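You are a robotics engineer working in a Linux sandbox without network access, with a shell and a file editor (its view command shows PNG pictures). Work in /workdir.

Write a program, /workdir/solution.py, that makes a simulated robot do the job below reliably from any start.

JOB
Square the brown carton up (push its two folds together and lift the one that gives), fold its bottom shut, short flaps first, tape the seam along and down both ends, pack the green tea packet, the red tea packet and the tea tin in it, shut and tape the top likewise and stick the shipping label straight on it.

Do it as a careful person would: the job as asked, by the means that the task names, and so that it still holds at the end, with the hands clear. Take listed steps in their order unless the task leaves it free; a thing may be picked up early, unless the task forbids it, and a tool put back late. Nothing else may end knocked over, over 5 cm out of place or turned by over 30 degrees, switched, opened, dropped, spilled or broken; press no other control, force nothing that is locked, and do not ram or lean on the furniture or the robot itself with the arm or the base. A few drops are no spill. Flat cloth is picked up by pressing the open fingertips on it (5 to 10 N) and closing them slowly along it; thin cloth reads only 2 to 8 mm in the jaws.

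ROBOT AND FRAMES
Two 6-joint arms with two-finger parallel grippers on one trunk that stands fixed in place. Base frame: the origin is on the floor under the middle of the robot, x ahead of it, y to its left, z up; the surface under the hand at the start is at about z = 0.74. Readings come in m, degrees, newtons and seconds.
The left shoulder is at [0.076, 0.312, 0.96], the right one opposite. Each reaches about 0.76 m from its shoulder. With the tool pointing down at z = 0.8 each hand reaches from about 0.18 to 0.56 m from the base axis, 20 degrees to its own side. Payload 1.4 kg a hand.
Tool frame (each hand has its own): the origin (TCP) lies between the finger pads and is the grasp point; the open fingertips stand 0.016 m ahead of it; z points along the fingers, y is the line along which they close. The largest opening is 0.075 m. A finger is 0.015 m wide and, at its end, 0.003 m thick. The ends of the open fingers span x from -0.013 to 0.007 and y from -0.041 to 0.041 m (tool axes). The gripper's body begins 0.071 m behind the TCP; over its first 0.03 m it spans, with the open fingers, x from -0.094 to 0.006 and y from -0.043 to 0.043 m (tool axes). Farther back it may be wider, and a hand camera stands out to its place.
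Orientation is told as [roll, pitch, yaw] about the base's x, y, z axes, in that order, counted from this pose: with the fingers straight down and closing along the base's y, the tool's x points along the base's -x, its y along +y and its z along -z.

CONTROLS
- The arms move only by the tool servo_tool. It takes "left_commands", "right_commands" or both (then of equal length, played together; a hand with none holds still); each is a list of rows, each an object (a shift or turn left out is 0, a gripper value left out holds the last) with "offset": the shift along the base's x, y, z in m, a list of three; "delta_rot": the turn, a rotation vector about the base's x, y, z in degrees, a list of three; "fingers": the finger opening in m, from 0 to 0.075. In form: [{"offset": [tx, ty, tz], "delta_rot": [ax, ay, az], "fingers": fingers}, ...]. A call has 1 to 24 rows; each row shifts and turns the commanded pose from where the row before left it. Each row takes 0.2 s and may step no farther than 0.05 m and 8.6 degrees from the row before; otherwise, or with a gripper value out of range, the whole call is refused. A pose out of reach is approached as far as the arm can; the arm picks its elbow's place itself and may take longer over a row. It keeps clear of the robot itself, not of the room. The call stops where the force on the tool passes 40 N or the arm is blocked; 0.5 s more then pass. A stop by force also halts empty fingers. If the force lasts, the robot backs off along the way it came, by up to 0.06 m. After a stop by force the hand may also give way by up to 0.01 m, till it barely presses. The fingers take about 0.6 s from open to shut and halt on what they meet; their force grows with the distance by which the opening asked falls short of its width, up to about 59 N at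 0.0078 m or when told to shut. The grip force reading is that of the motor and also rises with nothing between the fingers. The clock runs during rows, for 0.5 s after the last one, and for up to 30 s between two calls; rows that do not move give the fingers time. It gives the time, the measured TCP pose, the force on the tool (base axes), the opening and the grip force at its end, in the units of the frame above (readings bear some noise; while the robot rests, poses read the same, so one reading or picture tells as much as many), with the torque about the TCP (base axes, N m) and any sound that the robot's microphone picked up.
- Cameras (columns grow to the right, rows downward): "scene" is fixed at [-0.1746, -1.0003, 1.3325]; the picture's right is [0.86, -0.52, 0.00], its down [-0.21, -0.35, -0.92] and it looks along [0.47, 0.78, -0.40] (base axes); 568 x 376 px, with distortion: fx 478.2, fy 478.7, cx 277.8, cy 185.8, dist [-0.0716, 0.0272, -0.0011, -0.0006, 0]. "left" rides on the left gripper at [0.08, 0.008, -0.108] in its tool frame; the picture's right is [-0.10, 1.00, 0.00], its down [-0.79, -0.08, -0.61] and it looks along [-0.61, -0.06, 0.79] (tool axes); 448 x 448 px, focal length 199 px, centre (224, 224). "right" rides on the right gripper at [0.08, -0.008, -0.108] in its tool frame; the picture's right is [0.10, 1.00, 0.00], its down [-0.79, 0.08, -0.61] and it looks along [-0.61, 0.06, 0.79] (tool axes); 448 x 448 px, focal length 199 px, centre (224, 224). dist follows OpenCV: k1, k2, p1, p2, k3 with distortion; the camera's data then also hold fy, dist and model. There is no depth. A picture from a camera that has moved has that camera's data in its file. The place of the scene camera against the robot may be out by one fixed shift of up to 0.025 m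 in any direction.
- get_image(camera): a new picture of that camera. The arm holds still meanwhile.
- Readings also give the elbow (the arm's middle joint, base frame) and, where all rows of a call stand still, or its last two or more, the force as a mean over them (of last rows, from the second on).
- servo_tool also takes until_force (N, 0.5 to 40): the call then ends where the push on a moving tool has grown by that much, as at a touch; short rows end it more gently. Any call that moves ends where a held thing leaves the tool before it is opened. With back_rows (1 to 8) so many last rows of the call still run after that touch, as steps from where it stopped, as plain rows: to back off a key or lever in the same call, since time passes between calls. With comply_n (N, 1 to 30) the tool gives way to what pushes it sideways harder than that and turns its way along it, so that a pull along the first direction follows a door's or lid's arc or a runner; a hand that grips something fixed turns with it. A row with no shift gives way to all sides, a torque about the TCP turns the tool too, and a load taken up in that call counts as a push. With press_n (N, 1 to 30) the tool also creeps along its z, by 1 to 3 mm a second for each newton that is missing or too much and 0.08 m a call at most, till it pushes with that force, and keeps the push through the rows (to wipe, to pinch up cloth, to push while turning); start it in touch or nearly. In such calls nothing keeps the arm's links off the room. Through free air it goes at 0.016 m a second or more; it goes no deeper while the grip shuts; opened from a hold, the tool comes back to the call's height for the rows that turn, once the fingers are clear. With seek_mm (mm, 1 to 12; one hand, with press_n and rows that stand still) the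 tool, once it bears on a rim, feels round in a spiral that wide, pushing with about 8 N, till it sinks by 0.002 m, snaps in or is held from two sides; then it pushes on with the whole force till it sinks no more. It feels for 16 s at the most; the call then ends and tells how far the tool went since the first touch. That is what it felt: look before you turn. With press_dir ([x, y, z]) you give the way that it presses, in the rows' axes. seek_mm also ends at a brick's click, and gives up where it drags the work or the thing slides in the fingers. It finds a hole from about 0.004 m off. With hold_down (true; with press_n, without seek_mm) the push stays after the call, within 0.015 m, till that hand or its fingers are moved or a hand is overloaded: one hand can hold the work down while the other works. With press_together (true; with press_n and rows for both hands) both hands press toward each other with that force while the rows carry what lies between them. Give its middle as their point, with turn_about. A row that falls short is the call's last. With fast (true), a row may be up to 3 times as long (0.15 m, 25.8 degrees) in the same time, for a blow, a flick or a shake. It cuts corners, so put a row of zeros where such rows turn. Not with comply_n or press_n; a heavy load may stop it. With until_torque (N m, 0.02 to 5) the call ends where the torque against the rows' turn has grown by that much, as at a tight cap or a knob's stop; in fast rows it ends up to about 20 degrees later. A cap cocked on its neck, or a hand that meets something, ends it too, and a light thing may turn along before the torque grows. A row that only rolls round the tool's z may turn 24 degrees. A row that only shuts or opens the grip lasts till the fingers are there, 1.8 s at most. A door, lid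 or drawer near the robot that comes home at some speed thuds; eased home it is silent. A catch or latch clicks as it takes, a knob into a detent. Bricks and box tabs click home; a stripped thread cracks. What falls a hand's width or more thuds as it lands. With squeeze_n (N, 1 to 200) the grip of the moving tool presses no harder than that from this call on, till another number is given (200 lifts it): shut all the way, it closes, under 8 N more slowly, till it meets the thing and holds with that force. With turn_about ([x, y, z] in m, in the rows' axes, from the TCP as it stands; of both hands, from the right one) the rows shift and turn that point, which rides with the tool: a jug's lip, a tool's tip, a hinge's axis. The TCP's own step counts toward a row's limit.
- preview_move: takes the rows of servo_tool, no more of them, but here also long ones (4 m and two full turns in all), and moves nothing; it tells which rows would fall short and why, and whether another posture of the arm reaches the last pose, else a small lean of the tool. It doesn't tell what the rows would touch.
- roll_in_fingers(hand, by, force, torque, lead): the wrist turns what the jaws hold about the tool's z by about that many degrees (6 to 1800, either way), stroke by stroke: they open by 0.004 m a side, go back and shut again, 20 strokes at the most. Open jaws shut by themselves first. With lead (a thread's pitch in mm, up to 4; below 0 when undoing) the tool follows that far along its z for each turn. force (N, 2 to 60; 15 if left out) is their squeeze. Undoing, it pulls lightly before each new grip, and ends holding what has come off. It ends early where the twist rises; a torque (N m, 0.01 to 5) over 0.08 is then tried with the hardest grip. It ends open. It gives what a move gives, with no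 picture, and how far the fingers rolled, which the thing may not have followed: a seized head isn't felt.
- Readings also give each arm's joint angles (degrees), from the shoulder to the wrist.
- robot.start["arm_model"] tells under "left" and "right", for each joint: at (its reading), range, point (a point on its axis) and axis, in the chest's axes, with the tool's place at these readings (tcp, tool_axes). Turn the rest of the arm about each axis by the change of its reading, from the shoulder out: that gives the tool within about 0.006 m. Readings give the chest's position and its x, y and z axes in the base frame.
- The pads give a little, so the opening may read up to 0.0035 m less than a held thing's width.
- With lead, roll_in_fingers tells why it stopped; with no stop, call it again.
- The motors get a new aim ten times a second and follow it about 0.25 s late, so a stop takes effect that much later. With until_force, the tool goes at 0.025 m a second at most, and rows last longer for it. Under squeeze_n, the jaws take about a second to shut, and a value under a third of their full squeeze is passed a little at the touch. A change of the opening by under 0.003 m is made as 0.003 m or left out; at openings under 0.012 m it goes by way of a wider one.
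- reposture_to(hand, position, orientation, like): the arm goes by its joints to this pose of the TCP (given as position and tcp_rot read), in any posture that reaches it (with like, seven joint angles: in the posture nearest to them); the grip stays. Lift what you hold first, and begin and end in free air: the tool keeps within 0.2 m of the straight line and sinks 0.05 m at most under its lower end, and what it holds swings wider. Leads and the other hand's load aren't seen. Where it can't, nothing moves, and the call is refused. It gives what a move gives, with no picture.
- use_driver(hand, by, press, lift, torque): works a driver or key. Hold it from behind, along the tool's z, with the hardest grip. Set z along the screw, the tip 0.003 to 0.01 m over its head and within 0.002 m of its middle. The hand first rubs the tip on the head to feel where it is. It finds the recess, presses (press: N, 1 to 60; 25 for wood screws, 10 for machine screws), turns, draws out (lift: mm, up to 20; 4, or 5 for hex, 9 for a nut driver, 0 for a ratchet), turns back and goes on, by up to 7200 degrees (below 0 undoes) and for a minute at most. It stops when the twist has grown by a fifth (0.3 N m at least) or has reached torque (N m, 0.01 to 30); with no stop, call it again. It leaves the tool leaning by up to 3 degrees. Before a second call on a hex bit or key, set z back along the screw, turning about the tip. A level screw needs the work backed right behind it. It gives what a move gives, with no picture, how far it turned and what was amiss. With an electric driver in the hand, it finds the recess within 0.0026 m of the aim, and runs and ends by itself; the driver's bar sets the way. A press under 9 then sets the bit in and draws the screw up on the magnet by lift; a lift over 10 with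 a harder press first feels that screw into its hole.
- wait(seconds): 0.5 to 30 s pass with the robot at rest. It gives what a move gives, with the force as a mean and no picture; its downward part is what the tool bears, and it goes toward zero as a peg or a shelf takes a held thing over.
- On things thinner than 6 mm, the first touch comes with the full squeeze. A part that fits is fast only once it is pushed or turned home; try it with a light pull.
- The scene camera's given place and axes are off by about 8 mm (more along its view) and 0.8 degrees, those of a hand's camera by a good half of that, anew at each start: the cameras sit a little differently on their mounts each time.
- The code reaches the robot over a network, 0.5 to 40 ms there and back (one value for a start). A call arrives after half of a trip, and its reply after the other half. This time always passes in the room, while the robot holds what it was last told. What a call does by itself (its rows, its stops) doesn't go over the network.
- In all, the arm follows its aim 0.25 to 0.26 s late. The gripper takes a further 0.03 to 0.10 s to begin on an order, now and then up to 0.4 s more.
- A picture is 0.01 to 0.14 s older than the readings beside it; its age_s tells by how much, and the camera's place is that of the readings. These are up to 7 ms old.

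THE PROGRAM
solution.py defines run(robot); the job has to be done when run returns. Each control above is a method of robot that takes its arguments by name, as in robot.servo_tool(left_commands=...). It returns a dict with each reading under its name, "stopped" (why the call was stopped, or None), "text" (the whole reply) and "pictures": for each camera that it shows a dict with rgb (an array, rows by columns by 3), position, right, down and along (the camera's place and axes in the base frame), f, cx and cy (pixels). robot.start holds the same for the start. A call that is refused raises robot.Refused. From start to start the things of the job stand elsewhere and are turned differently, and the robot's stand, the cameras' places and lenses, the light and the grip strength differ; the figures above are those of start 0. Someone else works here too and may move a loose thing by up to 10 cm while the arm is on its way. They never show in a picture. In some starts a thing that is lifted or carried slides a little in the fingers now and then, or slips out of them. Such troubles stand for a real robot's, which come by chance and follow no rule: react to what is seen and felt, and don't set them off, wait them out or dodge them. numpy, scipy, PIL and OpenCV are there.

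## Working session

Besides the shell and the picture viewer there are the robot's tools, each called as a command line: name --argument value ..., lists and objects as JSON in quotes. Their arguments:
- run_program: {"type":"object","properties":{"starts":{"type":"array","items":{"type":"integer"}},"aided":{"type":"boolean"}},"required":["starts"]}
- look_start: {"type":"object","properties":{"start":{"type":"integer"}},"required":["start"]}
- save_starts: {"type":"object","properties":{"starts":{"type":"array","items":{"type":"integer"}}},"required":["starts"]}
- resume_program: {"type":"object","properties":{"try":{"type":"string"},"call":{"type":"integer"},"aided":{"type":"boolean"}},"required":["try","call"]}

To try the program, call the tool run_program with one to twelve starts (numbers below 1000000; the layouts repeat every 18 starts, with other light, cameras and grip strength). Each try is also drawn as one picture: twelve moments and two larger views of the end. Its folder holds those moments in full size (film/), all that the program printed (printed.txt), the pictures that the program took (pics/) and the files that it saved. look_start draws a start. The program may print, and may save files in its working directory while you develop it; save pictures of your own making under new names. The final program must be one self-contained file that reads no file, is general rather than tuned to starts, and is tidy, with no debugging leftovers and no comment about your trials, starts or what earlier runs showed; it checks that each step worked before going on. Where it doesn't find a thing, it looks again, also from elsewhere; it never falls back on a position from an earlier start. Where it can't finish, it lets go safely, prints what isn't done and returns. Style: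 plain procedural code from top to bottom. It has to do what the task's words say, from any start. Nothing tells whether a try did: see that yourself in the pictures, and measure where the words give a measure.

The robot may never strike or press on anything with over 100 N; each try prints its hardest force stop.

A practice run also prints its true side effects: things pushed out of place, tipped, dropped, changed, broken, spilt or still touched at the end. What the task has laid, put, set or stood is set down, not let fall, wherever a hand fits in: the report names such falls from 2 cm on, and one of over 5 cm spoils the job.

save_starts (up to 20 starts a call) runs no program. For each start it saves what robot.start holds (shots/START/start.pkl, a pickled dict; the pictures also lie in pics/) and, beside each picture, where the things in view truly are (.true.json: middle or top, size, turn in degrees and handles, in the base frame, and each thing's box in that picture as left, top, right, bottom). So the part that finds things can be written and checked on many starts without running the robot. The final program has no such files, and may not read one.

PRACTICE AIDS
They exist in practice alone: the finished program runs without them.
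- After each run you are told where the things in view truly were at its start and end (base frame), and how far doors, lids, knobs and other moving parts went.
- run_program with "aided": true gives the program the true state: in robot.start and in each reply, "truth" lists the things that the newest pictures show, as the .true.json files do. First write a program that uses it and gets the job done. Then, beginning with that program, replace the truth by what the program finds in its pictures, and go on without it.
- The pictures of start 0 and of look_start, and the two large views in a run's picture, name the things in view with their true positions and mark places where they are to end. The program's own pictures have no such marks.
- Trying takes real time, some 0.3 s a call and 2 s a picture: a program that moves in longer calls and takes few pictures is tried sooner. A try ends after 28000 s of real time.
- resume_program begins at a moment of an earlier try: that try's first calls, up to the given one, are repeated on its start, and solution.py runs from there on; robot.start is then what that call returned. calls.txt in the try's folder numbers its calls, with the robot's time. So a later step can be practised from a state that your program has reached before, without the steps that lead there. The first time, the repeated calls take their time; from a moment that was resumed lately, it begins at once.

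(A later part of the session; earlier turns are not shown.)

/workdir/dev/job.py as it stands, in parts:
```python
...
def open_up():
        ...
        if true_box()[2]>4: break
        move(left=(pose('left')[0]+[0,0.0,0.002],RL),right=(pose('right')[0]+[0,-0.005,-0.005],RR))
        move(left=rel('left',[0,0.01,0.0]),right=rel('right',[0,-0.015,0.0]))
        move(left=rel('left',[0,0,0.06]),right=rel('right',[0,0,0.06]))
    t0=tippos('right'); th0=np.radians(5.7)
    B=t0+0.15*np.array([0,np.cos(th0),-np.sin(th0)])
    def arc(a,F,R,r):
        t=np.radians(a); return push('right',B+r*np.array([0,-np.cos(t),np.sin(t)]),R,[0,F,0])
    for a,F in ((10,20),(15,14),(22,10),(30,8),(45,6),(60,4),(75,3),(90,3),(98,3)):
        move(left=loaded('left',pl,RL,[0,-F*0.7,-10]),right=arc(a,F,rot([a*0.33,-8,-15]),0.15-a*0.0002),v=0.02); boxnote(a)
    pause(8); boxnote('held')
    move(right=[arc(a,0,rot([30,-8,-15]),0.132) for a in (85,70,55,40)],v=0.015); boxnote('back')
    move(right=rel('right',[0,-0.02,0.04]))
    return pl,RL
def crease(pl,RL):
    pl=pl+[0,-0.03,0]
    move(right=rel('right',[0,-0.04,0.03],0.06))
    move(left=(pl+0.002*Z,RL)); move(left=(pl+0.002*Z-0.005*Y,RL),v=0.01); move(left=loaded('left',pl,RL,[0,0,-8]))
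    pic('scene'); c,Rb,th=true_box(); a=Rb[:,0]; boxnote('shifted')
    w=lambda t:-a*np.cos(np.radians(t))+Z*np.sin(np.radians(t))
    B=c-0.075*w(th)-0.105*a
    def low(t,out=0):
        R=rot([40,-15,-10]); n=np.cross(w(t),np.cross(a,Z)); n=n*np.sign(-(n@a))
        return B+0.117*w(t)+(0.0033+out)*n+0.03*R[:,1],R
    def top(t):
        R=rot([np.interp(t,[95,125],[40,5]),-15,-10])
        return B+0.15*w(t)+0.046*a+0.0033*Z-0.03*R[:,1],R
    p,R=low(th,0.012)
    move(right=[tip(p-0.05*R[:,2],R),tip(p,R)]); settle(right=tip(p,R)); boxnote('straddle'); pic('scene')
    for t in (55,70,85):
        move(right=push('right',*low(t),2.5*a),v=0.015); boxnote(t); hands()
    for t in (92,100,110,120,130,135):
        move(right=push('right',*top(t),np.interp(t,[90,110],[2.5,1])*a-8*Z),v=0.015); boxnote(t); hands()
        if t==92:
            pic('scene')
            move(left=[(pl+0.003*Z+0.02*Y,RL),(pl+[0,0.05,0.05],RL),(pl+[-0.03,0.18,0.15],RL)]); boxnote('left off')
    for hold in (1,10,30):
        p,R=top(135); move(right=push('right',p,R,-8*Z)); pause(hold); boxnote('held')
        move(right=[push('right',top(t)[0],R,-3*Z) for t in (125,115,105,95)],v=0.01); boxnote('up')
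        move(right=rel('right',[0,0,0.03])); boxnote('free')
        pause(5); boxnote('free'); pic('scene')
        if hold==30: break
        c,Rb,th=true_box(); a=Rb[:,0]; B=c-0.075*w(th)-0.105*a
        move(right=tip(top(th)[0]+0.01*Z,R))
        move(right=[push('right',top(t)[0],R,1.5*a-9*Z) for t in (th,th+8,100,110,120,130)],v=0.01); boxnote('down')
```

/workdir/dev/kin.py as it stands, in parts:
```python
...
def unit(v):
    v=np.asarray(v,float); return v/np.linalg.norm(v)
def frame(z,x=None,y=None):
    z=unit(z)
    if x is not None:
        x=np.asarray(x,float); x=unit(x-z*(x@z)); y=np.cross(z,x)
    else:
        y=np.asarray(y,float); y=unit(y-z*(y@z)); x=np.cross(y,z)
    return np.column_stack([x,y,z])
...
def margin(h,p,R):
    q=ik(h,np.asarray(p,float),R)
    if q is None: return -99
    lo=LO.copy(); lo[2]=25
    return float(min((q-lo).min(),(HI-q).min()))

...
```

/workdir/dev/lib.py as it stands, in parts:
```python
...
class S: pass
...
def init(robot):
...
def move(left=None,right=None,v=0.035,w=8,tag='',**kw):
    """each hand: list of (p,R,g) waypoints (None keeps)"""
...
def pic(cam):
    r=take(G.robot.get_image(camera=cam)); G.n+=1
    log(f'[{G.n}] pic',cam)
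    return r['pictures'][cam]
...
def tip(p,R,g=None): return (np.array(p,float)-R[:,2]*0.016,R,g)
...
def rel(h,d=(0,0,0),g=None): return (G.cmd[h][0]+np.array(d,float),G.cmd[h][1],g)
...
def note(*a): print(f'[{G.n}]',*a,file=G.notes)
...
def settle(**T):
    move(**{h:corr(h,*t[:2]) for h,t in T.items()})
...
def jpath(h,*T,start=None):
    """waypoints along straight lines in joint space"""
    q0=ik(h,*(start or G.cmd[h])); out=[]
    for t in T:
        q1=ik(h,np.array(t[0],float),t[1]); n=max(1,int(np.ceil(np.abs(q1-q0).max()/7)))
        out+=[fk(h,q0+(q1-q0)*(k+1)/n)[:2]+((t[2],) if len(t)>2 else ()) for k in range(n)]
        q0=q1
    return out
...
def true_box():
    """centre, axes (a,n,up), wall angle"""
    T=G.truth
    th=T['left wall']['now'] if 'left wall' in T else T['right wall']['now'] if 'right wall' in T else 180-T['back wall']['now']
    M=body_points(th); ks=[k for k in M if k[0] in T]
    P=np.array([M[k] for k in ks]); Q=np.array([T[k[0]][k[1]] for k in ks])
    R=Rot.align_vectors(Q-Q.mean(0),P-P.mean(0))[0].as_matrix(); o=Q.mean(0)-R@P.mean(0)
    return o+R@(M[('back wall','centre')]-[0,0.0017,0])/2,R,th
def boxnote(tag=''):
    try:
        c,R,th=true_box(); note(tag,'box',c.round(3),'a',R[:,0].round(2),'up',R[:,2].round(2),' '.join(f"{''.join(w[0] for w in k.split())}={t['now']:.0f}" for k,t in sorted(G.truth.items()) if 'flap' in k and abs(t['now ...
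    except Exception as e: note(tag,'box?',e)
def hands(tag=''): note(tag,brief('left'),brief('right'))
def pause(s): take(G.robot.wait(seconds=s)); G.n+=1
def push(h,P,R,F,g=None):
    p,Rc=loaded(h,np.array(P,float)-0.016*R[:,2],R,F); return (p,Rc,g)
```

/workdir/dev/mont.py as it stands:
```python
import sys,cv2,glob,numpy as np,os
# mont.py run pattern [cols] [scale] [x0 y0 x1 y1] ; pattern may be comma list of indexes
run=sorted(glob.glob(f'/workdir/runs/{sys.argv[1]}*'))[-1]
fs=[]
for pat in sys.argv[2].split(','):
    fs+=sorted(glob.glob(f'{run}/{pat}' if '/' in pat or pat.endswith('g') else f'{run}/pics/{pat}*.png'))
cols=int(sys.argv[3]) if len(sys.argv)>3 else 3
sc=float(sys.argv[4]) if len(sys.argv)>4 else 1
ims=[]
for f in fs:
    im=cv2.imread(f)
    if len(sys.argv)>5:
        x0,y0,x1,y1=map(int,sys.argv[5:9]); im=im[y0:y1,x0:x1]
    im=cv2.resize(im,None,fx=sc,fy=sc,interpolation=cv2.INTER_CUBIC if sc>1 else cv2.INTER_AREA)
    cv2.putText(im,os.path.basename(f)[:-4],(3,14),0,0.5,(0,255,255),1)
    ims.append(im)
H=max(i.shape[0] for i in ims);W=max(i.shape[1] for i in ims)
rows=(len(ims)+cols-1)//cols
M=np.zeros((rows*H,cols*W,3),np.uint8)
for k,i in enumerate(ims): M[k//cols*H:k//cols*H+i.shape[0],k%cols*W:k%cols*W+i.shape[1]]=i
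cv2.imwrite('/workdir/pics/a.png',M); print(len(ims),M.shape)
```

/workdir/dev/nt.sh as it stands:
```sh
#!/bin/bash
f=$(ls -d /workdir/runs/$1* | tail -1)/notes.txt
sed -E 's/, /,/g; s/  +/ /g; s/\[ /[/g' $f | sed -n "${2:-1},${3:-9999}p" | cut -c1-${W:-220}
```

resume_program --try "018_start0" --call 37 --aided true

```text
start 0: the program ran to its end; ended at 148 s after 41 calls; force stops 3, the hardest at 41 N; side effects: none; picture: runs/019_start0/film.png
truly, at the start (base frame, m): brown carton middle [0.43, -0.141, 0.742], turned -91.0 degrees; tea packet middle [0.379, 0.246, 0.768], turned -91.0 degrees; brown carton inside top [0.385, -0.141, 0.818], turned -91.0 degrees; tea packet middle [0.376, 0.084, 0.768], turned -91.0 degrees; tea tin middle [0.378, 0.165, 0.768], turned -91.0 degrees; shipping label middle [0.548, 0.162, 0.823], turned -91.0 degrees; brown carton left bottom flap middle [0.345, -0.11, 0.748], turned to 0.0 degrees (shut 90.0, open 0.0); brown carton front bottom flap middle [0.341, -0.14, 0.742], turned to 0.0 degrees (shut 90.0, open 0.0); brown carton left wall middle [0.43, -0.111, 0.748], turned to 2.0 degrees (shut 90.0, open 0.0); brown carton back bottom flap middle [0.339, -0.29, 0.751], turned to 0.0 degrees (shut 90.0, open 0.0); brown carton left top flap middle [0.515, -0.112, 0.748], turned to 0.0 degrees (shut 90.0, open 0.0); brown carton back wall middle [0.427, -0.291, 0.751], turned to 178.0 degrees (shut 90.0, open 0.0); brown carton right bottom flap middle [0.342, -0.32, 0.744], turned to -0.0 degrees (shut 90.0, open 0.0); brown carton front top flap middle [0.519, -0.143, 0.742], turned to 0.0 degrees (shut 90.0, open 0.0); brown carton right wall middle [0.427, -0.321, 0.744], turned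 to 2.0 degrees (shut 90.0, open 0.0); brown carton back top flap middle [0.516, -0.292, 0.751], turned to 0.0 degrees (shut 90.0, open 0.0)
truly, at the end (base frame, m): brown carton middle [0.439, -0.052, 0.742], turned -91.0 degrees; tea packet middle [0.379, 0.247, 0.768], turned -91.0 degrees; brown carton inside top [0.394, -0.051, 0.818], turned -91.0 degrees; tea packet middle [0.439, 0.093, 0.768], turned -91.0 degrees; tea tin middle [0.378, 0.166, 0.768], turned -91.0 degrees; shipping label middle [0.548, 0.163, 0.823], turned -91.0 degrees; brown carton left wall middle [0.44, 0.008, 0.804], turned to 52.3 degrees (shut 90.0, open 0.0); brown carton back wall middle [0.437, -0.144, 0.864], turned to 127.7 degrees (shut 90.0, open 0.0); brown carton left bottom flap middle [0.355, 0.01, 0.804], turned to 0.0 degrees (shut 90.0, open 0.0); brown carton back bottom flap middle [0.348, -0.142, 0.864], turned to 0.0 degrees (shut 90.0, open 0.0); brown carton back top flap middle [0.526, -0.145, 0.864], turned to 0.0 degrees (shut 90.0, open 0.0); brown carton left top flap middle [0.525, 0.007, 0.804], turned to -0.4 degrees (shut 90.0, open 0.0); brown carton right wall middle [0.436, -0.205, 0.802], turned to 52.3 degrees (shut 90.0, open 0.0); brown carton front bottom flap middle [0.35, -0.051, 0.742], turned to 0.5 degrees (shut 90.0, open 0.0); parts board middle [0.478, 0.164, 0.744], turned -91.0 degrees; brown carton right bottom flap middle [0.351, -0.203, 0.802], turned to 0.0 degrees (shut 90.0, open 0.0)
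truly, parts that move: brown carton left bottom flap turns from 90 (shut) to 0 (open) degrees: 0 at the start, 0 to 0 on the way, 0 at the end; brown carton front bottom flap turns from 90 (shut) to 0 (open) degrees: 0 at the start, 0 to 0.5 on the way, 0.5 at the end; brown carton left wall turns from 90 (shut) to 0 (open) degrees: 2 at the start, 2 to 135 on the way, 52.3 at the end; brown carton back bottom flap turns from 90 (shut) to 0 (open) degrees: 0 at the start, 0 to 0 on the way, 0 at the end; brown carton left top flap turns from 90 (shut) to 0 (open) degrees: 0 at the start, -0.4 to 0 on the way, -0.4 at the end; brown carton back wall turns from 90 (shut) to 0 (open) degrees: 178 at the start, 45 to 178 on the way, 127.7 at the end; brown carton right bottom flap turns from 90 (shut) to 0 (open) degrees: -0 at the start, -0 to -0 on the way, 0 at the end; brown carton front top flap turns from 90 (shut) to 0 (open) degrees: 0 at the start, 0 to 0.2 on the way, 0.2 at the end
```

```bash
cd /workdir; dev/nt.sh 019; python3 dev/mont.py 019 '0[3-9]?_scene' 3 1.6 150 100 450 320
```

```text
[0] resumed /workdir/runs/018_start0/rec.jsonl
[5] shifted box [0.439 -0.185 0.793] a [-0.06 1. 0. ] up [1. 0.06 0. ] th 41.1
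[7] straddle box [0.439 -0.185 0.793] a [-0.06 1. 0. ] up [1. 0.06 0. ] th 41.1
[9] 55 box [0.437 -0.171 0.807] a [-0.06 1. -0.01] up [1. 0.06 -0. ] th 54.7
[9] l tip=[0.4288 -0.0276 0.7416] r=[-32 -9 15] F=[-3 17 26] r tip=[0.4479 -0.2794 0.8545] r=[40 -15 -10] F=[3 -2 -2]
[10] 70 box [0.434 -0.154 0.816] a [-0.04 1. -0.01] up [1. 0.04 -0. ] th 69.7
[10] l tip=[0.4288 -0.0276 0.7416] r=[-32 -9 15] F=[-3 15 26] r tip=[0.4424 -0.2536 0.8695] r=[40 -14 -10] F=[3 -3 -1]
[11] 85 box [0.433 -0.135 0.821] a [-0.03 1. -0.01] up [1. 0.03 -0.01] th 84.7
[11] l tip=[0.4288 -0.0276 0.7415] r=[-32 -9 15] F=[-3 16 26] r tip=[0.4415 -0.2239 0.8785] r=[40 -14 -10] F=[4 -3 0]
[12] 92 box [0.431 -0.126 0.82 ] a [-0.02 1. 0.01] up [1. 0.02 -0. ] th 92.9
[12] l tip=[0.4288 -0.0276 0.7415] r=[-32 -9 15] F=[-2 15 25] r tip=[0.438 -0.2101 0.8731] r=[39 -14 -10] F=[3 -4 9]
[14] left off box [0.431 -0.124 0.819] a [-0.02 1. 0. ] up [1. 0.02 -0. ] th 92.6
[15] 100 box [0.429 -0.107 0.818] a [-0.02 1. 0. ] up [1. 0.02 -0. ] th 96.3
[15] l tip=[0.4233 0.0331 0.8131] r=[-35 -8 15] F=[0 0 0] r tip=[0.4356 -0.1864 0.8764] r=[35 -14 -9] F=[0 0 3]
[16] 110 box [0.428 -0.093 0.815] a [-0.02 1. 0. ] up [1. 0.02 0. ] th 107.0
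[16] l tip=[0.4233 0.0332 0.8132] r=[-35 -8 15] F=[0 -1 0] r tip=[0.4337 -0.1619 0.8774] r=[25 -14 -10] F=[0 0 1]
[17] 120 box [0.428 -0.082 0.812] a [-0.02 1. 0. ] up [1. 0.02 -0. ] th 114.8
[17] l tip=[0.4226 0.0383 0.8104] r=[-33 -8 15] F=[1 5 1] r tip=[0.4322 -0.1392 0.8757] r=[14 -14 -9] F=[-3 -2 8]
[18] 130 box [0.433 -0.092 0.809] a [-0.06 0.99 0.08] up [1. 0.06 0. ] th 135.0
[18] l tip=[0.4198 0.0453 0.8056] r=[-31 -8 15] F=[-1 5 -1] r tip=[0.4343 -0.1238 0.8636] r=[6 -16 -10] F=[-2 -6 6]
[19] 135 box [0.432 -0.091 0.804] a [-0.07 1. 0.05] up [1. 0.07 -0. ] th 135.0
[19] l tip=[0.4176 0.0511 0.8015] r=[-30 -8 14] F=[-1 7 -4] r tip=[0.4322 -0.1196 0.8582] r=[5 -16 -10] F=[1 -7 13]
[21] held box [0.431 -0.091 0.802] a [-0.07 1. 0.03] up [1. 0.07 -0. ] th 135.0
[22] up box [0.436 -0.122 0.815] a [-0.07 1. -0. ] up [1. 0.07 -0. ] th 108.0
[23] free box [0.438 -0.14 0.818] a [-0.08 1. -0. ] up [1. 0.08 0. ] th 93.5
[24] free box [0.439 -0.15 0.818] a [-0.08 1. 0. ] up [1. 0.08 -0. ] th 85.8
[27] down box [0.437 -0.094 0.808] a [-0.03 1. 0.01] up [1. 0.03 0. ] th 59.4
[29] held box [0.438 -0.099 0.802] a [0.02 1. 0. ] up [1. -0.02 -0. ] th 51.7
[30] up box [0.438 -0.098 0.804] a [0.02 1. -0. ] up [1. -0.02 0. ] th 53.2
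[31] free box [0.438 -0.096 0.805] a [0.02 1. -0. ] up [1. -0.02 -0. ] th 55.1
[32] free box [0.438 -0.095 0.805] a [0.02 1. 0. ] up [1. -0.02 -0. ] th 55.4
[35] down box [0.438 -0.108 0.793] a [0.02 1. -0. ] up [1. -0.02 -0. ] th 41.4
[37] held box [0.438 -0.111 0.789] a [0.02 1. -0. ] up [1. -0.02 -0. ] th 37.0
[38] up box [0.438 -0.098 0.803] a [0.02 1. 0. ] up [1. -0.02 -0. ] th 52.2
[39] free box [0.438 -0.098 0.803] a [0.02 1. 0. ] up [1. -0.02 -0. ] th 52.3
[40] free box [0.438 -0.098 0.803] a [0.02 1. 0. ] up [1. -0.02 -0. ] th 52.3
6 (704, 1440, 3)
```

View /workdir/pics/a.png

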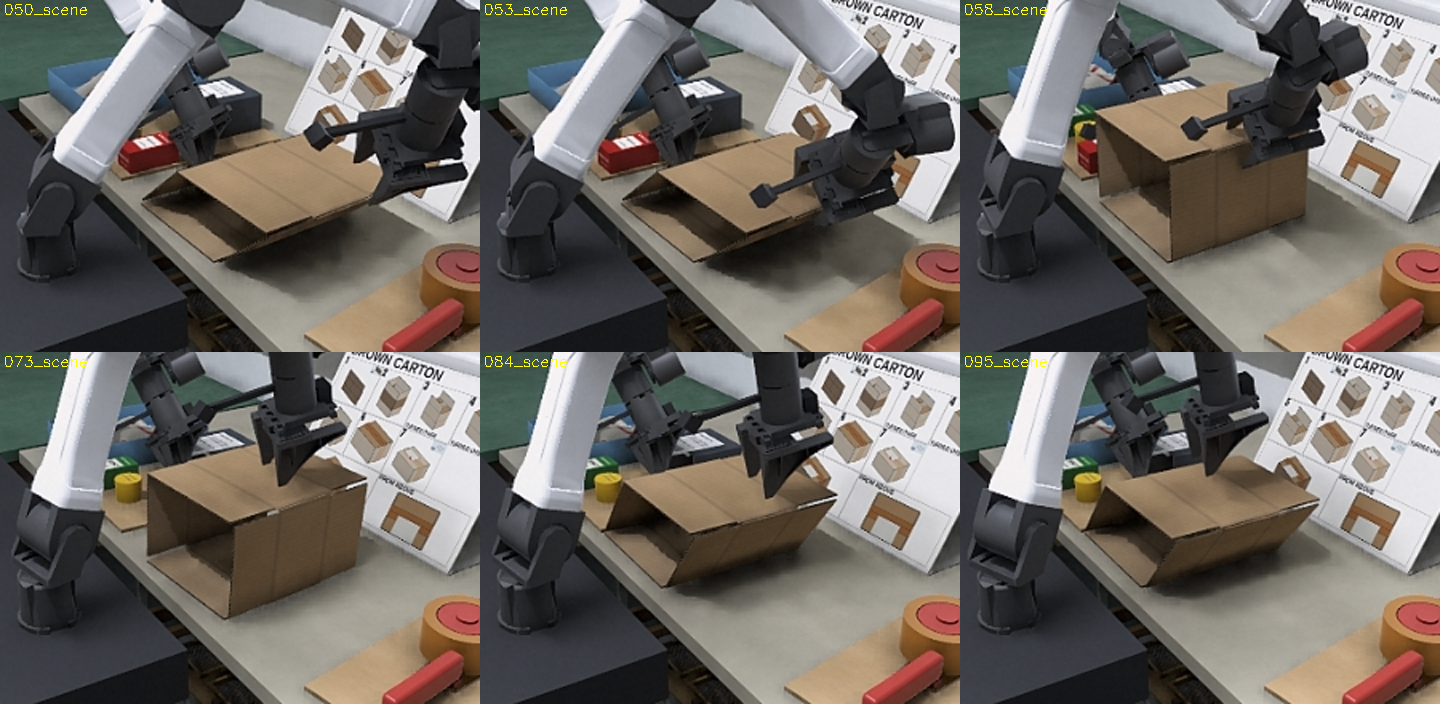

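```bash
cd /workdir; python3 - <<'E'
s=open('dev/job.py').read()
s=s[:s.index('def crease')]+'''def crease(pl,RL):
    move(right=rel('right',[0,-0.07,0.03],0.06))
    move(left=(pl+0.003*Z,RL)); pl=pl-0.06*Y
    move(left=(pl+0.004*Z,RL),v=0.01); settle(left=(pl+0.003*Z,RL)); move(left=rel('left',[0,0,-0.006]))
    pic('scene'); c,Rb,th=true_box(); a=Rb[:,0]; boxnote('shifted'); hands()
    w=lambda t:-a*np.cos(np.radians(t))+Z*np.sin(np.radians(t))
    B=c-0.075*w(th)-0.105*a
    def low(t,out=0):
        R=rot([40,-15,-10]); n=-a*np.sin(np.radians(t))-Z*np.cos(np.radians(t))
        return B+0.117*w(t)+(0.0033+out)*n+0.03*R[:,1],R
    def top(t):
        R=rot([np.interp(t,[95,125],[40,5]),-15,-10])
        return B+0.15*w(t)+0.046*a+0.0033*Z-0.03*R[:,1],R
    p,R=low(th,0.012)
    move(right=[tip(p-0.05*R[:,2],R),tip(p,R)]); settle(right=tip(p,R))
    move(right=[push('right',*low(t),2.5*a) for t in (55,70,85)]+[push('right',*top(92),2.5*a-8*Z)],v=0.015); boxnote(92); hands()
    move(left=[(pl+0.01*Z+0.008*Y,RL),(pl+[0,0.01,0.18],RL),(pl+[0,0.06,0.22],RL)]); boxnote('left off')
    for t in (100,110,120,130,135):
        move(right=push('right',*top(t),np.interp(t,[90,110],[2.5,1])*a-8*Z),v=0.015); boxnote(t); hands()
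    pause(30); pause(30); boxnote('held')
    p,R=top(135)
    move(right=[push('right',top(t)[0],R,-3*Z) for t in (125,115,105,95)],v=0.01); boxnote('up')
    move(right=rel('right',[0,0,0.04],0.0)); boxnote('free')
    for k in range(2): pause(8); boxnote('free')
def clamp(h,a,phi,beta=55):
    s=1 if h=='left' else -1; b=np.radians(beta)
    return rv(phi*a)@frame(-s*np.cos(b)*a+np.sin(b)*np.cross(a,Z),x=-Z)
def tumble(ext,off,target,psi=88,F=5,skew=0.0):
    """ext: (near,far,down,up) extents about the centre; off: pinch point (forward,up) from the centre"""
    pic('scene'); c,Rb,th=true_box(); a=Rb[:,0]*np.sign(Rb[1,0]); a[2]=0; a=unit(a); f=np.cross(a,Z)
    P=c+off[0]*f+off[1]*Z; S=dict(left=1,right=-1)
    def both_at(P,a,phi,gap,F,turn=0):
        sk=rv(turn*a)@Z*skew
        return {h:push(h,P+S[h]*((0.108+gap)*a-sk),clamp(h,a,phi),-S[h]*F*a,0.0) for h in S}
    ok=lambda P,a,phi,gap:min(margin(h,*t[:2]) for h,t in both_at(P,a,phi,gap,0).items())>4
    p0=next(p for p in range(8,60,2) if ok(P,a,p,0.03) and ok(P,a,p,0))
    T=both_at(P+0.08*Z,a,p0+20,0.05,0)
    move(left=jpath('left',T['left']),right=jpath('right',T['right']))
    T=both_at(P,a,p0,0.025,0); move(**T); settle(**T); hands('beside')
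    move(**both_at(P,a,p0,0.0,F),v=0.008); hands('pinched'); boxnote()
    a1=rv([0,0,psi])@X; f1=np.cross(a1,Z)
    corners=np.array([[x-off[0],z-off[1]] for x in (-ext[0],ext[1]) for z in (-ext[2],ext[3])])
    def turned(d,v):
        d=np.radians(d); return np.array([v[0]*np.cos(d)+v[1]*np.sin(d),-v[0]*np.sin(d)+v[1]*np.cos(d)])
    height=lambda d:0.74-min(turned(d,k)[1] for k in corners)
    Q=np.array([*target,0])+turned(90,off)[0]*f1
    p1=next(p for p in range(p0+90,p0,-2) if ok(Q+(height(p-p0)+0.02)*Z,a1,p,0)); D=p1-p0; note('phi',p0,p1)
    edge=corners[2]; land=Q+(turned(90,edge)[0]-turned(D,edge)[0])*f1
    W=[both_at(P+0.02*Z,a,p0,0,F)]
    for k in np.linspace(0,1,9)[1:]:
        p=P+(land-P)*k; p[2]=height(D*k)+0.02
        W.append(both_at(p,unit(a+(a1-a)*k),p0+D*k,0,F,D*k))
    move(**{h:[w[h] for w in W] for h in S},v=0.012,w=4); hands('turned'); boxnote(); pic('scene')
    W=[both_at(Q+(turned(90,edge)[0]-turned(d,edge)[0])*f1+height(d)*Z,a1,p1,0,F,d) for d in np.linspace(D,90,4)]
    move(**{h:[w[h] for w in W] for h in S},v=0.006); hands('down'); boxnote(); pic('scene')
    E=Q+height(90)*Z
    move(**both_at(E,a1,p1,0.025,0,90),v=0.008); boxnote('let go')
    move(**both_at(E+0.1*Z,a1,p1-25,0.06,0,90)); pic('scene'); boxnote()
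'''
s=s.replace("pause(8); boxnote('held')\n    move(right=[arc","move(right=[arc").replace("(90,3),(98,3)","(90,3),(96,3)")
open('dev/job.py','w').write(s)
E
cat > solution.py <<'E'
import sys; sys.path.insert(0,'/workdir/dev')
from job import *
def run(robot):
    init(robot)
    crease(np.array([0.4296,-0.0128,0.7454])-0.016*rot([-35,-8,15])[:,2],rot([-35,-8,15]))
    note('TUMBLE')
    tumble((0.128,0.128,0.078,0.078),(0,0.03),(0.44,-0.18),skew=0.005)
E
```

```text
(no output)
```

resume_program --try "018_start0" --call 37 --aided true

```text
start 0: the program crashed; ended at 157 s after 26 calls; force stops 3, the hardest at 50 N; side effects: order carton right is still touched; order carton left is still touched; picture: runs/020_start0/film.png
truly, at the start (base frame, m): brown carton middle [0.43, -0.141, 0.742], turned -91.0 degrees; tea packet middle [0.379, 0.246, 0.768], turned -91.0 degrees; brown carton inside top [0.385, -0.141, 0.818], turned -91.0 degrees; tea packet middle [0.376, 0.084, 0.768], turned -91.0 degrees; tea tin middle [0.378, 0.165, 0.768], turned -91.0 degrees; shipping label middle [0.548, 0.162, 0.823], turned -91.0 degrees; brown carton left bottom flap middle [0.345, -0.11, 0.748], turned to 0.0 degrees (shut 90.0, open 0.0); brown carton front bottom flap middle [0.341, -0.14, 0.742], turned to 0.0 degrees (shut 90.0, open 0.0); brown carton left wall middle [0.43, -0.111, 0.748], turned to 2.0 degrees (shut 90.0, open 0.0); brown carton back bottom flap middle [0.339, -0.29, 0.751], turned to 0.0 degrees (shut 90.0, open 0.0); brown carton left top flap middle [0.515, -0.112, 0.748], turned to 0.0 degrees (shut 90.0, open 0.0); brown carton back wall middle [0.427, -0.291, 0.751], turned to 178.0 degrees (shut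 90.0, open 0.0); brown carton right bottom flap middle [0.342, -0.32, 0.744], turned to -0.0 degrees (shut 90.0, open 0.0); brown carton front top flap middle [0.519, -0.143, 0.742], turned to 0.0 degrees (shut 90.0, open 0.0); brown carton right wall middle [0.427, -0.321, 0.744], turned to 2.0 degrees (shut 90.0, open 0.0); brown carton back top flap middle [0.516, -0.292, 0.751], turned to 0.0 degrees (shut 90.0, open 0.0)
truly, at the end (base frame, m): brown carton middle [0.447, -0.251, 0.743], turned -89.0 degrees; tea packet middle [0.377, 0.084, 0.768], turned -91.0 degrees; tea tin middle [0.378, 0.165, 0.768], turned -91.0 degrees; shipping label middle [0.548, 0.162, 0.823], turned -91.0 degrees; brown carton left wall middle [0.445, -0.14, 0.819], turned to 92.8 degrees (shut 90.0, open 0.0); brown carton right wall middle [0.449, -0.354, 0.821], turned to 92.8 degrees (shut 90.0, open 0.0); brown carton right bottom flap middle [0.364, -0.356, 0.821], turned to 0.0 degrees (shut 90.0, open 0.0); brown carton left bottom flap middle [0.36, -0.142, 0.819], turned to -0.0 degrees (shut 90.0, open 0.0); brown carton left top flap middle [0.53, -0.138, 0.818], turned to -0.0 degrees (shut 90.0, open 0.0); brown carton right top flap middle [0.534, -0.352, 0.82], turned to 0.0 degrees (shut 90.0, open 0.0); brown carton back wall middle [0.447, -0.243, 0.896], turned to 87.2 degrees (shut 90.0, open 0.0); brown carton back bottom flap middle [0.358, -0.244, 0.896], turned to 0.0 degrees (shut 90.0, open 0.0); brown carton back top flap middle [0.536, -0.241, 0.896], turned to 0.0 degrees (shut 90.0, open 0.0); brown carton front bottom flap middle [0.358, -0.253, 0.743], turned to 0.1 degrees (shut 90.0, open 0.0); red tape gun middle [0.499, -0.506, 0.777],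 turned 9.0 degrees; brown carton front top flap middle [0.536, -0.25, 0.743], turned to 0.5 degrees (shut 90.0, open 0.0)
truly, parts that move: brown carton left bottom flap turns from 90 (shut) to 0 (open) degrees: 0 at the start, 0 to 0 on the way, -0 at the end; brown carton front bottom flap turns from 90 (shut) to 0 (open) degrees: 0 at the start, 0 to 0.1 on the way, 0.1 at the end; brown carton left wall turns from 90 (shut) to 0 (open) degrees: 2 at the start, 2 to 135 on the way, 92.8 at the end; brown carton back bottom flap turns from 90 (shut) to 0 (open) degrees: 0 at the start, 0 to 0 on the way, 0 at the end; brown carton left top flap turns from 90 (shut) to 0 (open) degrees: 0 at the start, 0 to 0 on the way, -0 at the end; brown carton back wall turns from 90 (shut) to 0 (open) degrees: 178 at the start, 45 to 178 on the way, 87.2 at the end; brown carton right bottom flap turns from 90 (shut) to 0 (open) degrees: -0 at the start, -0 to -0 on the way, 0 at the end; brown carton front top flap turns from 90 (shut) to 0 (open) degrees: 0 at the start, 0 to 0.5 on the way, 0.5 at the end
AttributeError: 'NoneType' object has no attribute 'radians'

The above exception was the direct cause of the following exception:

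Traceback (most recent call last):
  File "solution.py", line 7, in run
    tumble((0.128,0.128,0.078,0.078),(0,0.03),(0.44,-0.18),skew=0.005)
    ~~~~~~^^^^^^^^^^^^^^^^^^^^^^^^^^^^^^^^^^^^^^^^^^^^^^^^^^^^^^^^^^^^
  File "/workdir/dev/job.py", line 96, in tumble
    p1=next(p for p in range(p0+90,p0,-2) if ok(Q+(height(p-p0)+0.02)*Z,a1,p,0)); D=p1-p0; note('phi',p0,p1)
  File "/workdir/dev/job.py", line 96, in <genexpr>
    p1=next(p for p in range(p0+90,p0,-2) if ok(Q+(height(p-p0)+0.02)*Z,a1,p,0)); D=p1-p0; note('phi',p0,p1)
                                             ~~^^^^^^^^^^^^^^^^^^^^^^^^^^^^^^^^
  File "/workdir/dev/job.py", line 84, in <lambda>
    ok=lambda P,a,phi,gap:min(margin(h,*t[:2]) for h,t in both_at(P,a,phi,gap,0).items())>4
                                                          ~~~~~~~^^^^^^^^^^^^^^^
  File "/workdir/dev/job.py", line 83, in both_at
    return {h:push(h,P+S[h]*((0.108+gap)*a-sk),clamp(h,a,phi),-S[h]*F*a,0.0) for h in S}
              ~~~~^^^^^^^^^^^^^^^^^^^^^^^^^^^^^^^^^^^^^^^^^^^^^^^^^^^^^^^^^^
  File "/workdir/dev/lib.py", line 169, in push
    p,Rc=loaded(h,np.array(P,float)-0.016*R[:,2],R,F); return (p,Rc,g)
         ~~~~~~^^^^^^^^^^^^^^^^^^^^^^^^^^^^^^^^^^^^^^
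  File "/workdir/dev/lib.py", line 104, in loaded
    q=ik(h,p,R); J=fk(h,q)[2]; F=np.asarray(F,float)
                   ~~^^^^^
  File "/workdir/dev/kin.py", line 45, in fk
    a,q2,q3,q4,q5,q6=np.radians(q)
                     ~~~~~~~~~~^^^
TypeError: loop of ufunc does not support argument 0 of type NoneType which has no callable radians method
```

```bash
cd /workdir; dev/nt.sh 020; python3 dev/mont.py 020 'film/0[5-9]*g,film/1*g' 4 1.2 130 60 450 320
```

```text
[0] resumed /workdir/runs/018_start0/rec.jsonl
[6] shifted box [0.442 -0.229 0.795] a [-0.08 1. 0. ] up [1. 0.08 -0. ] th 43.1
[6] l tip=[0.4289 -0.0728 0.745 ] r=[-35 -7 15] F=[-4 6 7] r tip=[0.4462 -0.4126 0.8889] r=[29 -8 -16] F=[-3 2 0]
[9] 92 box [0.432 -0.171 0.82 ] a [-0.03 1. 0.01] up [1. 0.03 -0. ] th 94.0
[9] l tip=[0.4288 -0.0729 0.7448] r=[-35 -7 15] F=[-4 4 7] r tip=[0.4374 -0.2542 0.8727] r=[39 -14 -9] F=[2 -4 6]
[10] left off box [0.433 -0.167 0.819] a [-0.02 1. 0. ] up [1. 0.02 -0. ] th 91.5
[11] 100 box [0.433 -0.157 0.818] a [-0.02 1. 0. ] up [1. 0.02 -0. ] th 97.9
[11] l tip=[0.4331 -0.0533 0.8172] r=[-33 -9 15] F=[0 5 2] r tip=[0.4366 -0.2354 0.875 ] r=[34 -15 -9] F=[3 -4 5]
[12] 110 box [0.433 -0.151 0.816] a [-0.02 1. -0. ] up [1. 0.02 -0. ] th 103.0
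[12] l tip=[0.4318 -0.0449 0.8139] r=[-31 -8 15] F=[1 13 5] r tip=[0.4366 -0.2185 0.8788] r=[23 -16 -9] F=[-3 -12 16]
[13] 120 box [0.433 -0.144 0.815] a [-0.02 1. -0. ] up [1. 0.02 -0. ] th 108.0
[13] l tip=[0.4294 -0.033 0.8097] r=[-29 -8 14] F=[3 22 9] r tip=[0.4347 -0.2017 0.88 ] r=[10 -16 -9] F=[-4 -14 26]
[14] 130 box [0.433 -0.167 0.805] a [-0.06 1. 0. ] up [1. 0.06 0. ] th 125.5
[14] l tip=[0.4269 -0.0218 0.8017] r=[-26 -8 14] F=[1 1 -2] r tip=[0.4343 -0.193 0.875 ] r=[2 -18 -8] F=[3 1 1]
[15] 135 box [0.43 -0.164 0.796] a [-0.05 1. -0. ] up [1. 0.05 -0. ] th 135.0
[15] l tip=[0.4246 -0.0134 0.798 ] r=[-24 -8 13] F=[5 1 -2] r tip=[0.427 -0.1742 0.8546] r=[1 -16 -6] F=[-1 -6 18]
[17] held box [0.43 -0.164 0.796] a [-0.05 1. -0. ] up [1. 0.05 -0. ] th 135.0
[18] up box [0.439 -0.214 0.806] a [-0.03 1. -0. ] up [1. 0.03 0. ] th 123.7
[19] free box [0.441 -0.252 0.819] a [-0.03 1. 0. ] up [1. 0.03 0. ] th 92.8
[20] free box [0.441 -0.252 0.819] a [-0.03 1. 0. ] up [1. 0.03 0. ] th 92.6
[21] free box [0.441 -0.252 0.819] a [-0.03 1. 0. ] up [1. 0.03 0. ] th 92.6
[21] TUMBLE
[25] beside l tip=[0.4211 -0.0948 0.8003] r=[5 -73 -36] F=[-2 -2 6] r tip=[0.4363 -0.3807 0.8419] r=[43 -77 -6] F=[0 1 -3]
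[26] pinched l tip=[0.4373 -0.1433 0.8418] r=[-36 -81 4] F=[-2 6 3] r tip=[0.4392 -0.3554 0.8506] r=[40 -81 -1] F=[-1 -4 1]
[26] box [0.447 -0.247 0.82 ] a [-0.02 1. -0.01] up [1. 0.02 -0. ] th 92.8
7 (624, 1536, 3)
```

View /workdir/pics/a.png

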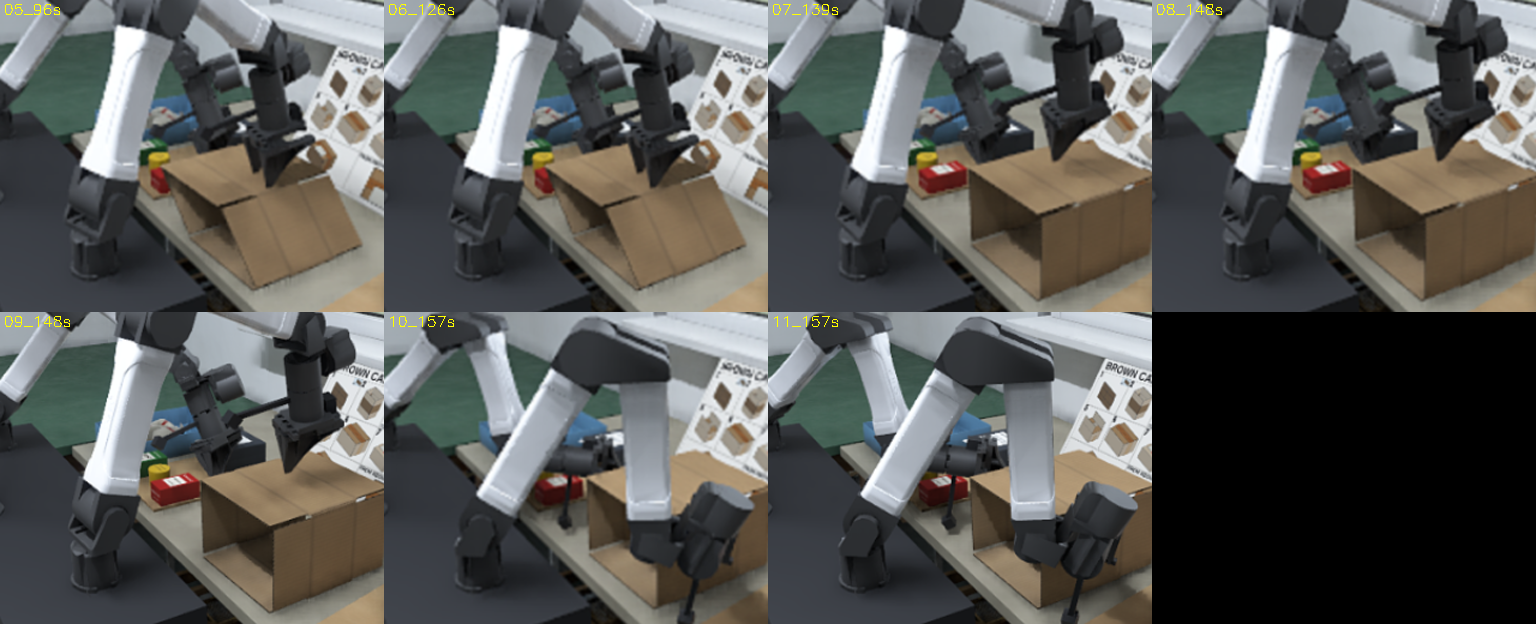

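```bash
cd /workdir; grep -n -i "stopped\|block\|reach" runs/020_start0/log.txt runs/019_start0/log.txt | sed -E 's/cmd=\[[^]]*\] //' | cut -c1-520; python3 - <<'E'
import json
for l in open('runs/020_start0/rec.jsonl'):
    r=json.loads(l)
    if r['stopped']: print(r['n'],r['h'],r['stopped'],r['joint angles'])
E
```

```text
runs/020_start0/log.txt:10:[10]  t=59.5 l p=[0.425, -0.0506, 0.8341] r=[-33.8, -7.4, 14.7] F=[-0.1, -0.3, 0.9] g=0.0/39.4 stopped in row 4 (right hand): the held thing left the tool; the commanded pose is now the  lw=91.5 C=[[0.433, -0.169, 0.742], -89.0, 0]
runs/020_start0/log.txt:14:[14]  t=63.9 r p=[0.4294, -0.193, 0.8902] r=[2.5, -17.5, -8.5] F=[3.3, 1.0, 0.6] g=0.0599/0.5 stopped in row 2 (right hand): the force on the tool passed its limit at 40 N (the reading  lw=125.5 C=[[0.436, -0.211, 0.742], -86.0, 0]
runs/020_start0/log.txt:21:[24]  t=152.9 l p=[0.4107, -0.0721, 0.8116] r=[-3.0, -75.9, -24.8] F=[-5.3, 0.9, 7.5] g=0.0/39.8 stopped in row 3 (left hand): the force on the tool passed its limit at 50 N (the readings 
runs/020_start0/log.txt:22:[24]  t=152.9 r p=[0.4212, -0.3891, 0.8458] r=[42.4, -75.0, -5.0] F=[0.3, 0.2, -3.1] g=0.0/43.2 stopped in row 3 (left hand): the force on the tool passed its limit at 50 N (the readings  lw=92.6 C=[[0.441, -0.256, 0.742], -88.0, 0]
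runs/020_start0/log.txt:23:[25]  t=154.0 l p=[0.408, -0.0868, 0.8049] r=[4.8, -73.1, -36.5] F=[-2.5, -2.1, 5.5] g=0.0/39.5 stopped in row 2 (left hand): the force on the tool passed its limit at 42 N (the readings 
runs/020_start0/log.txt:24:[25]  t=154.0 r p=[0.4238, -0.3904, 0.8446] r=[43.1, -76.6, -6.1] F=[0.3, 1.2, -3.3] g=0.0/43.4 stopped in row 2 (left hand): the force on the tool passed its limit at 42 N (the readings  lw=92.6 C=[[0.441, -0.256, 0.742], -88.0, 0]
runs/019_start0/log.txt:2:[2]  t=49.9 l p=[0.4273, -0.0098, 0.7578] r=[-31.9, -7.4, 14.8] F=[2.7, 2.3, 5.7] g=0.0/38.9 stopped in row 2 (left hand): the force on the tool passed its limit at 40 N (the readings  lw=42.7 C=[[0.435, -0.119, 0.742], -87.0, 0]
runs/019_start0/log.txt:3:[3]  t=51.3 l p=[0.4276, -0.0185, 0.7584] r=[-31.4, -8.5, 15.0] F=[-3.0, 2.0, 0.4] g=0.0/39.6 stopped in row 3 (left hand): the force on the tool passed its limit at 40 N (the readings  lw=41.1 C=[[0.435, -0.128, 0.742], -87.0, 0]
runs/019_start0/log.txt:14:[14]  t=60.5 l p=[0.4191, 0.0414, 0.8261] r=[-34.6, -8.0, 15.0] F=[-0.4, 0.2, -1.2] g=0.0/39.4 stopped in row 5 (right hand): the held thing left the tool; the commanded pose is now the  lw=92.6 C=[[0.431, -0.128, 0.742], -89.0, 0]
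runs/019_start0/log.txt:26:[28]  t=81.9 r p=[0.4301, -0.1822, 0.8866] r=[-6.0, -18.2, -7.0] F=[0.5, -0.5, -0.6] g=0.0596/0.1 stopped in row 1 (right hand): the force on the tool passed its limit at 41 N (the reading  lw=51.8 C=[[0.439, -0.053, 0.742], -91.0, 0]
10 left stopped in row 4 (right hand): the held thing left the tool; the commanded pose is now the measured one [34.8, 39.6, 0.0, 93.4, 16.2, 73.7, 51.7]
14 right stopped in row 2 (right hand): the force on the tool passed its limit at 40 N (the readings are from after the stop); the commanded pose is now the measured one [15.7, 20.3, 0.0, 100.8, 41.9, 94.8, 23.1]
24 left stopped in row 3 (left hand): the force on the tool passed its limit at 50 N (the readings are from after the stop); the commanded pose is now the measured one [54.1, 44.5, 0.0, 127.1, -66.0, 115.4, 7.6]
24 right stopped in row 3 (left hand): the force on the tool passed its limit at 50 N (the readings are from after the stop); the commanded pose is now the measured one [-38.1, 27.7, 0.0, 139.9, -37.8, 17.4, -28.3]
25 left stopped in row 2 (left hand): the force on the tool passed its limit at 42 N (the readings are from after the stop); the commanded pose is now the measured one [54.5, 44.8, 0.0, 124.1, -60.7, 112.0, 5.6]
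25 right stopped in row 2 (left hand): the force on the tool passed its limit at 42 N (the readings are from after the stop); the commanded pose is now the measured one [-38.1, 29.5, 0.0, 140.8, -45.1, 17.1, -24.8]
```

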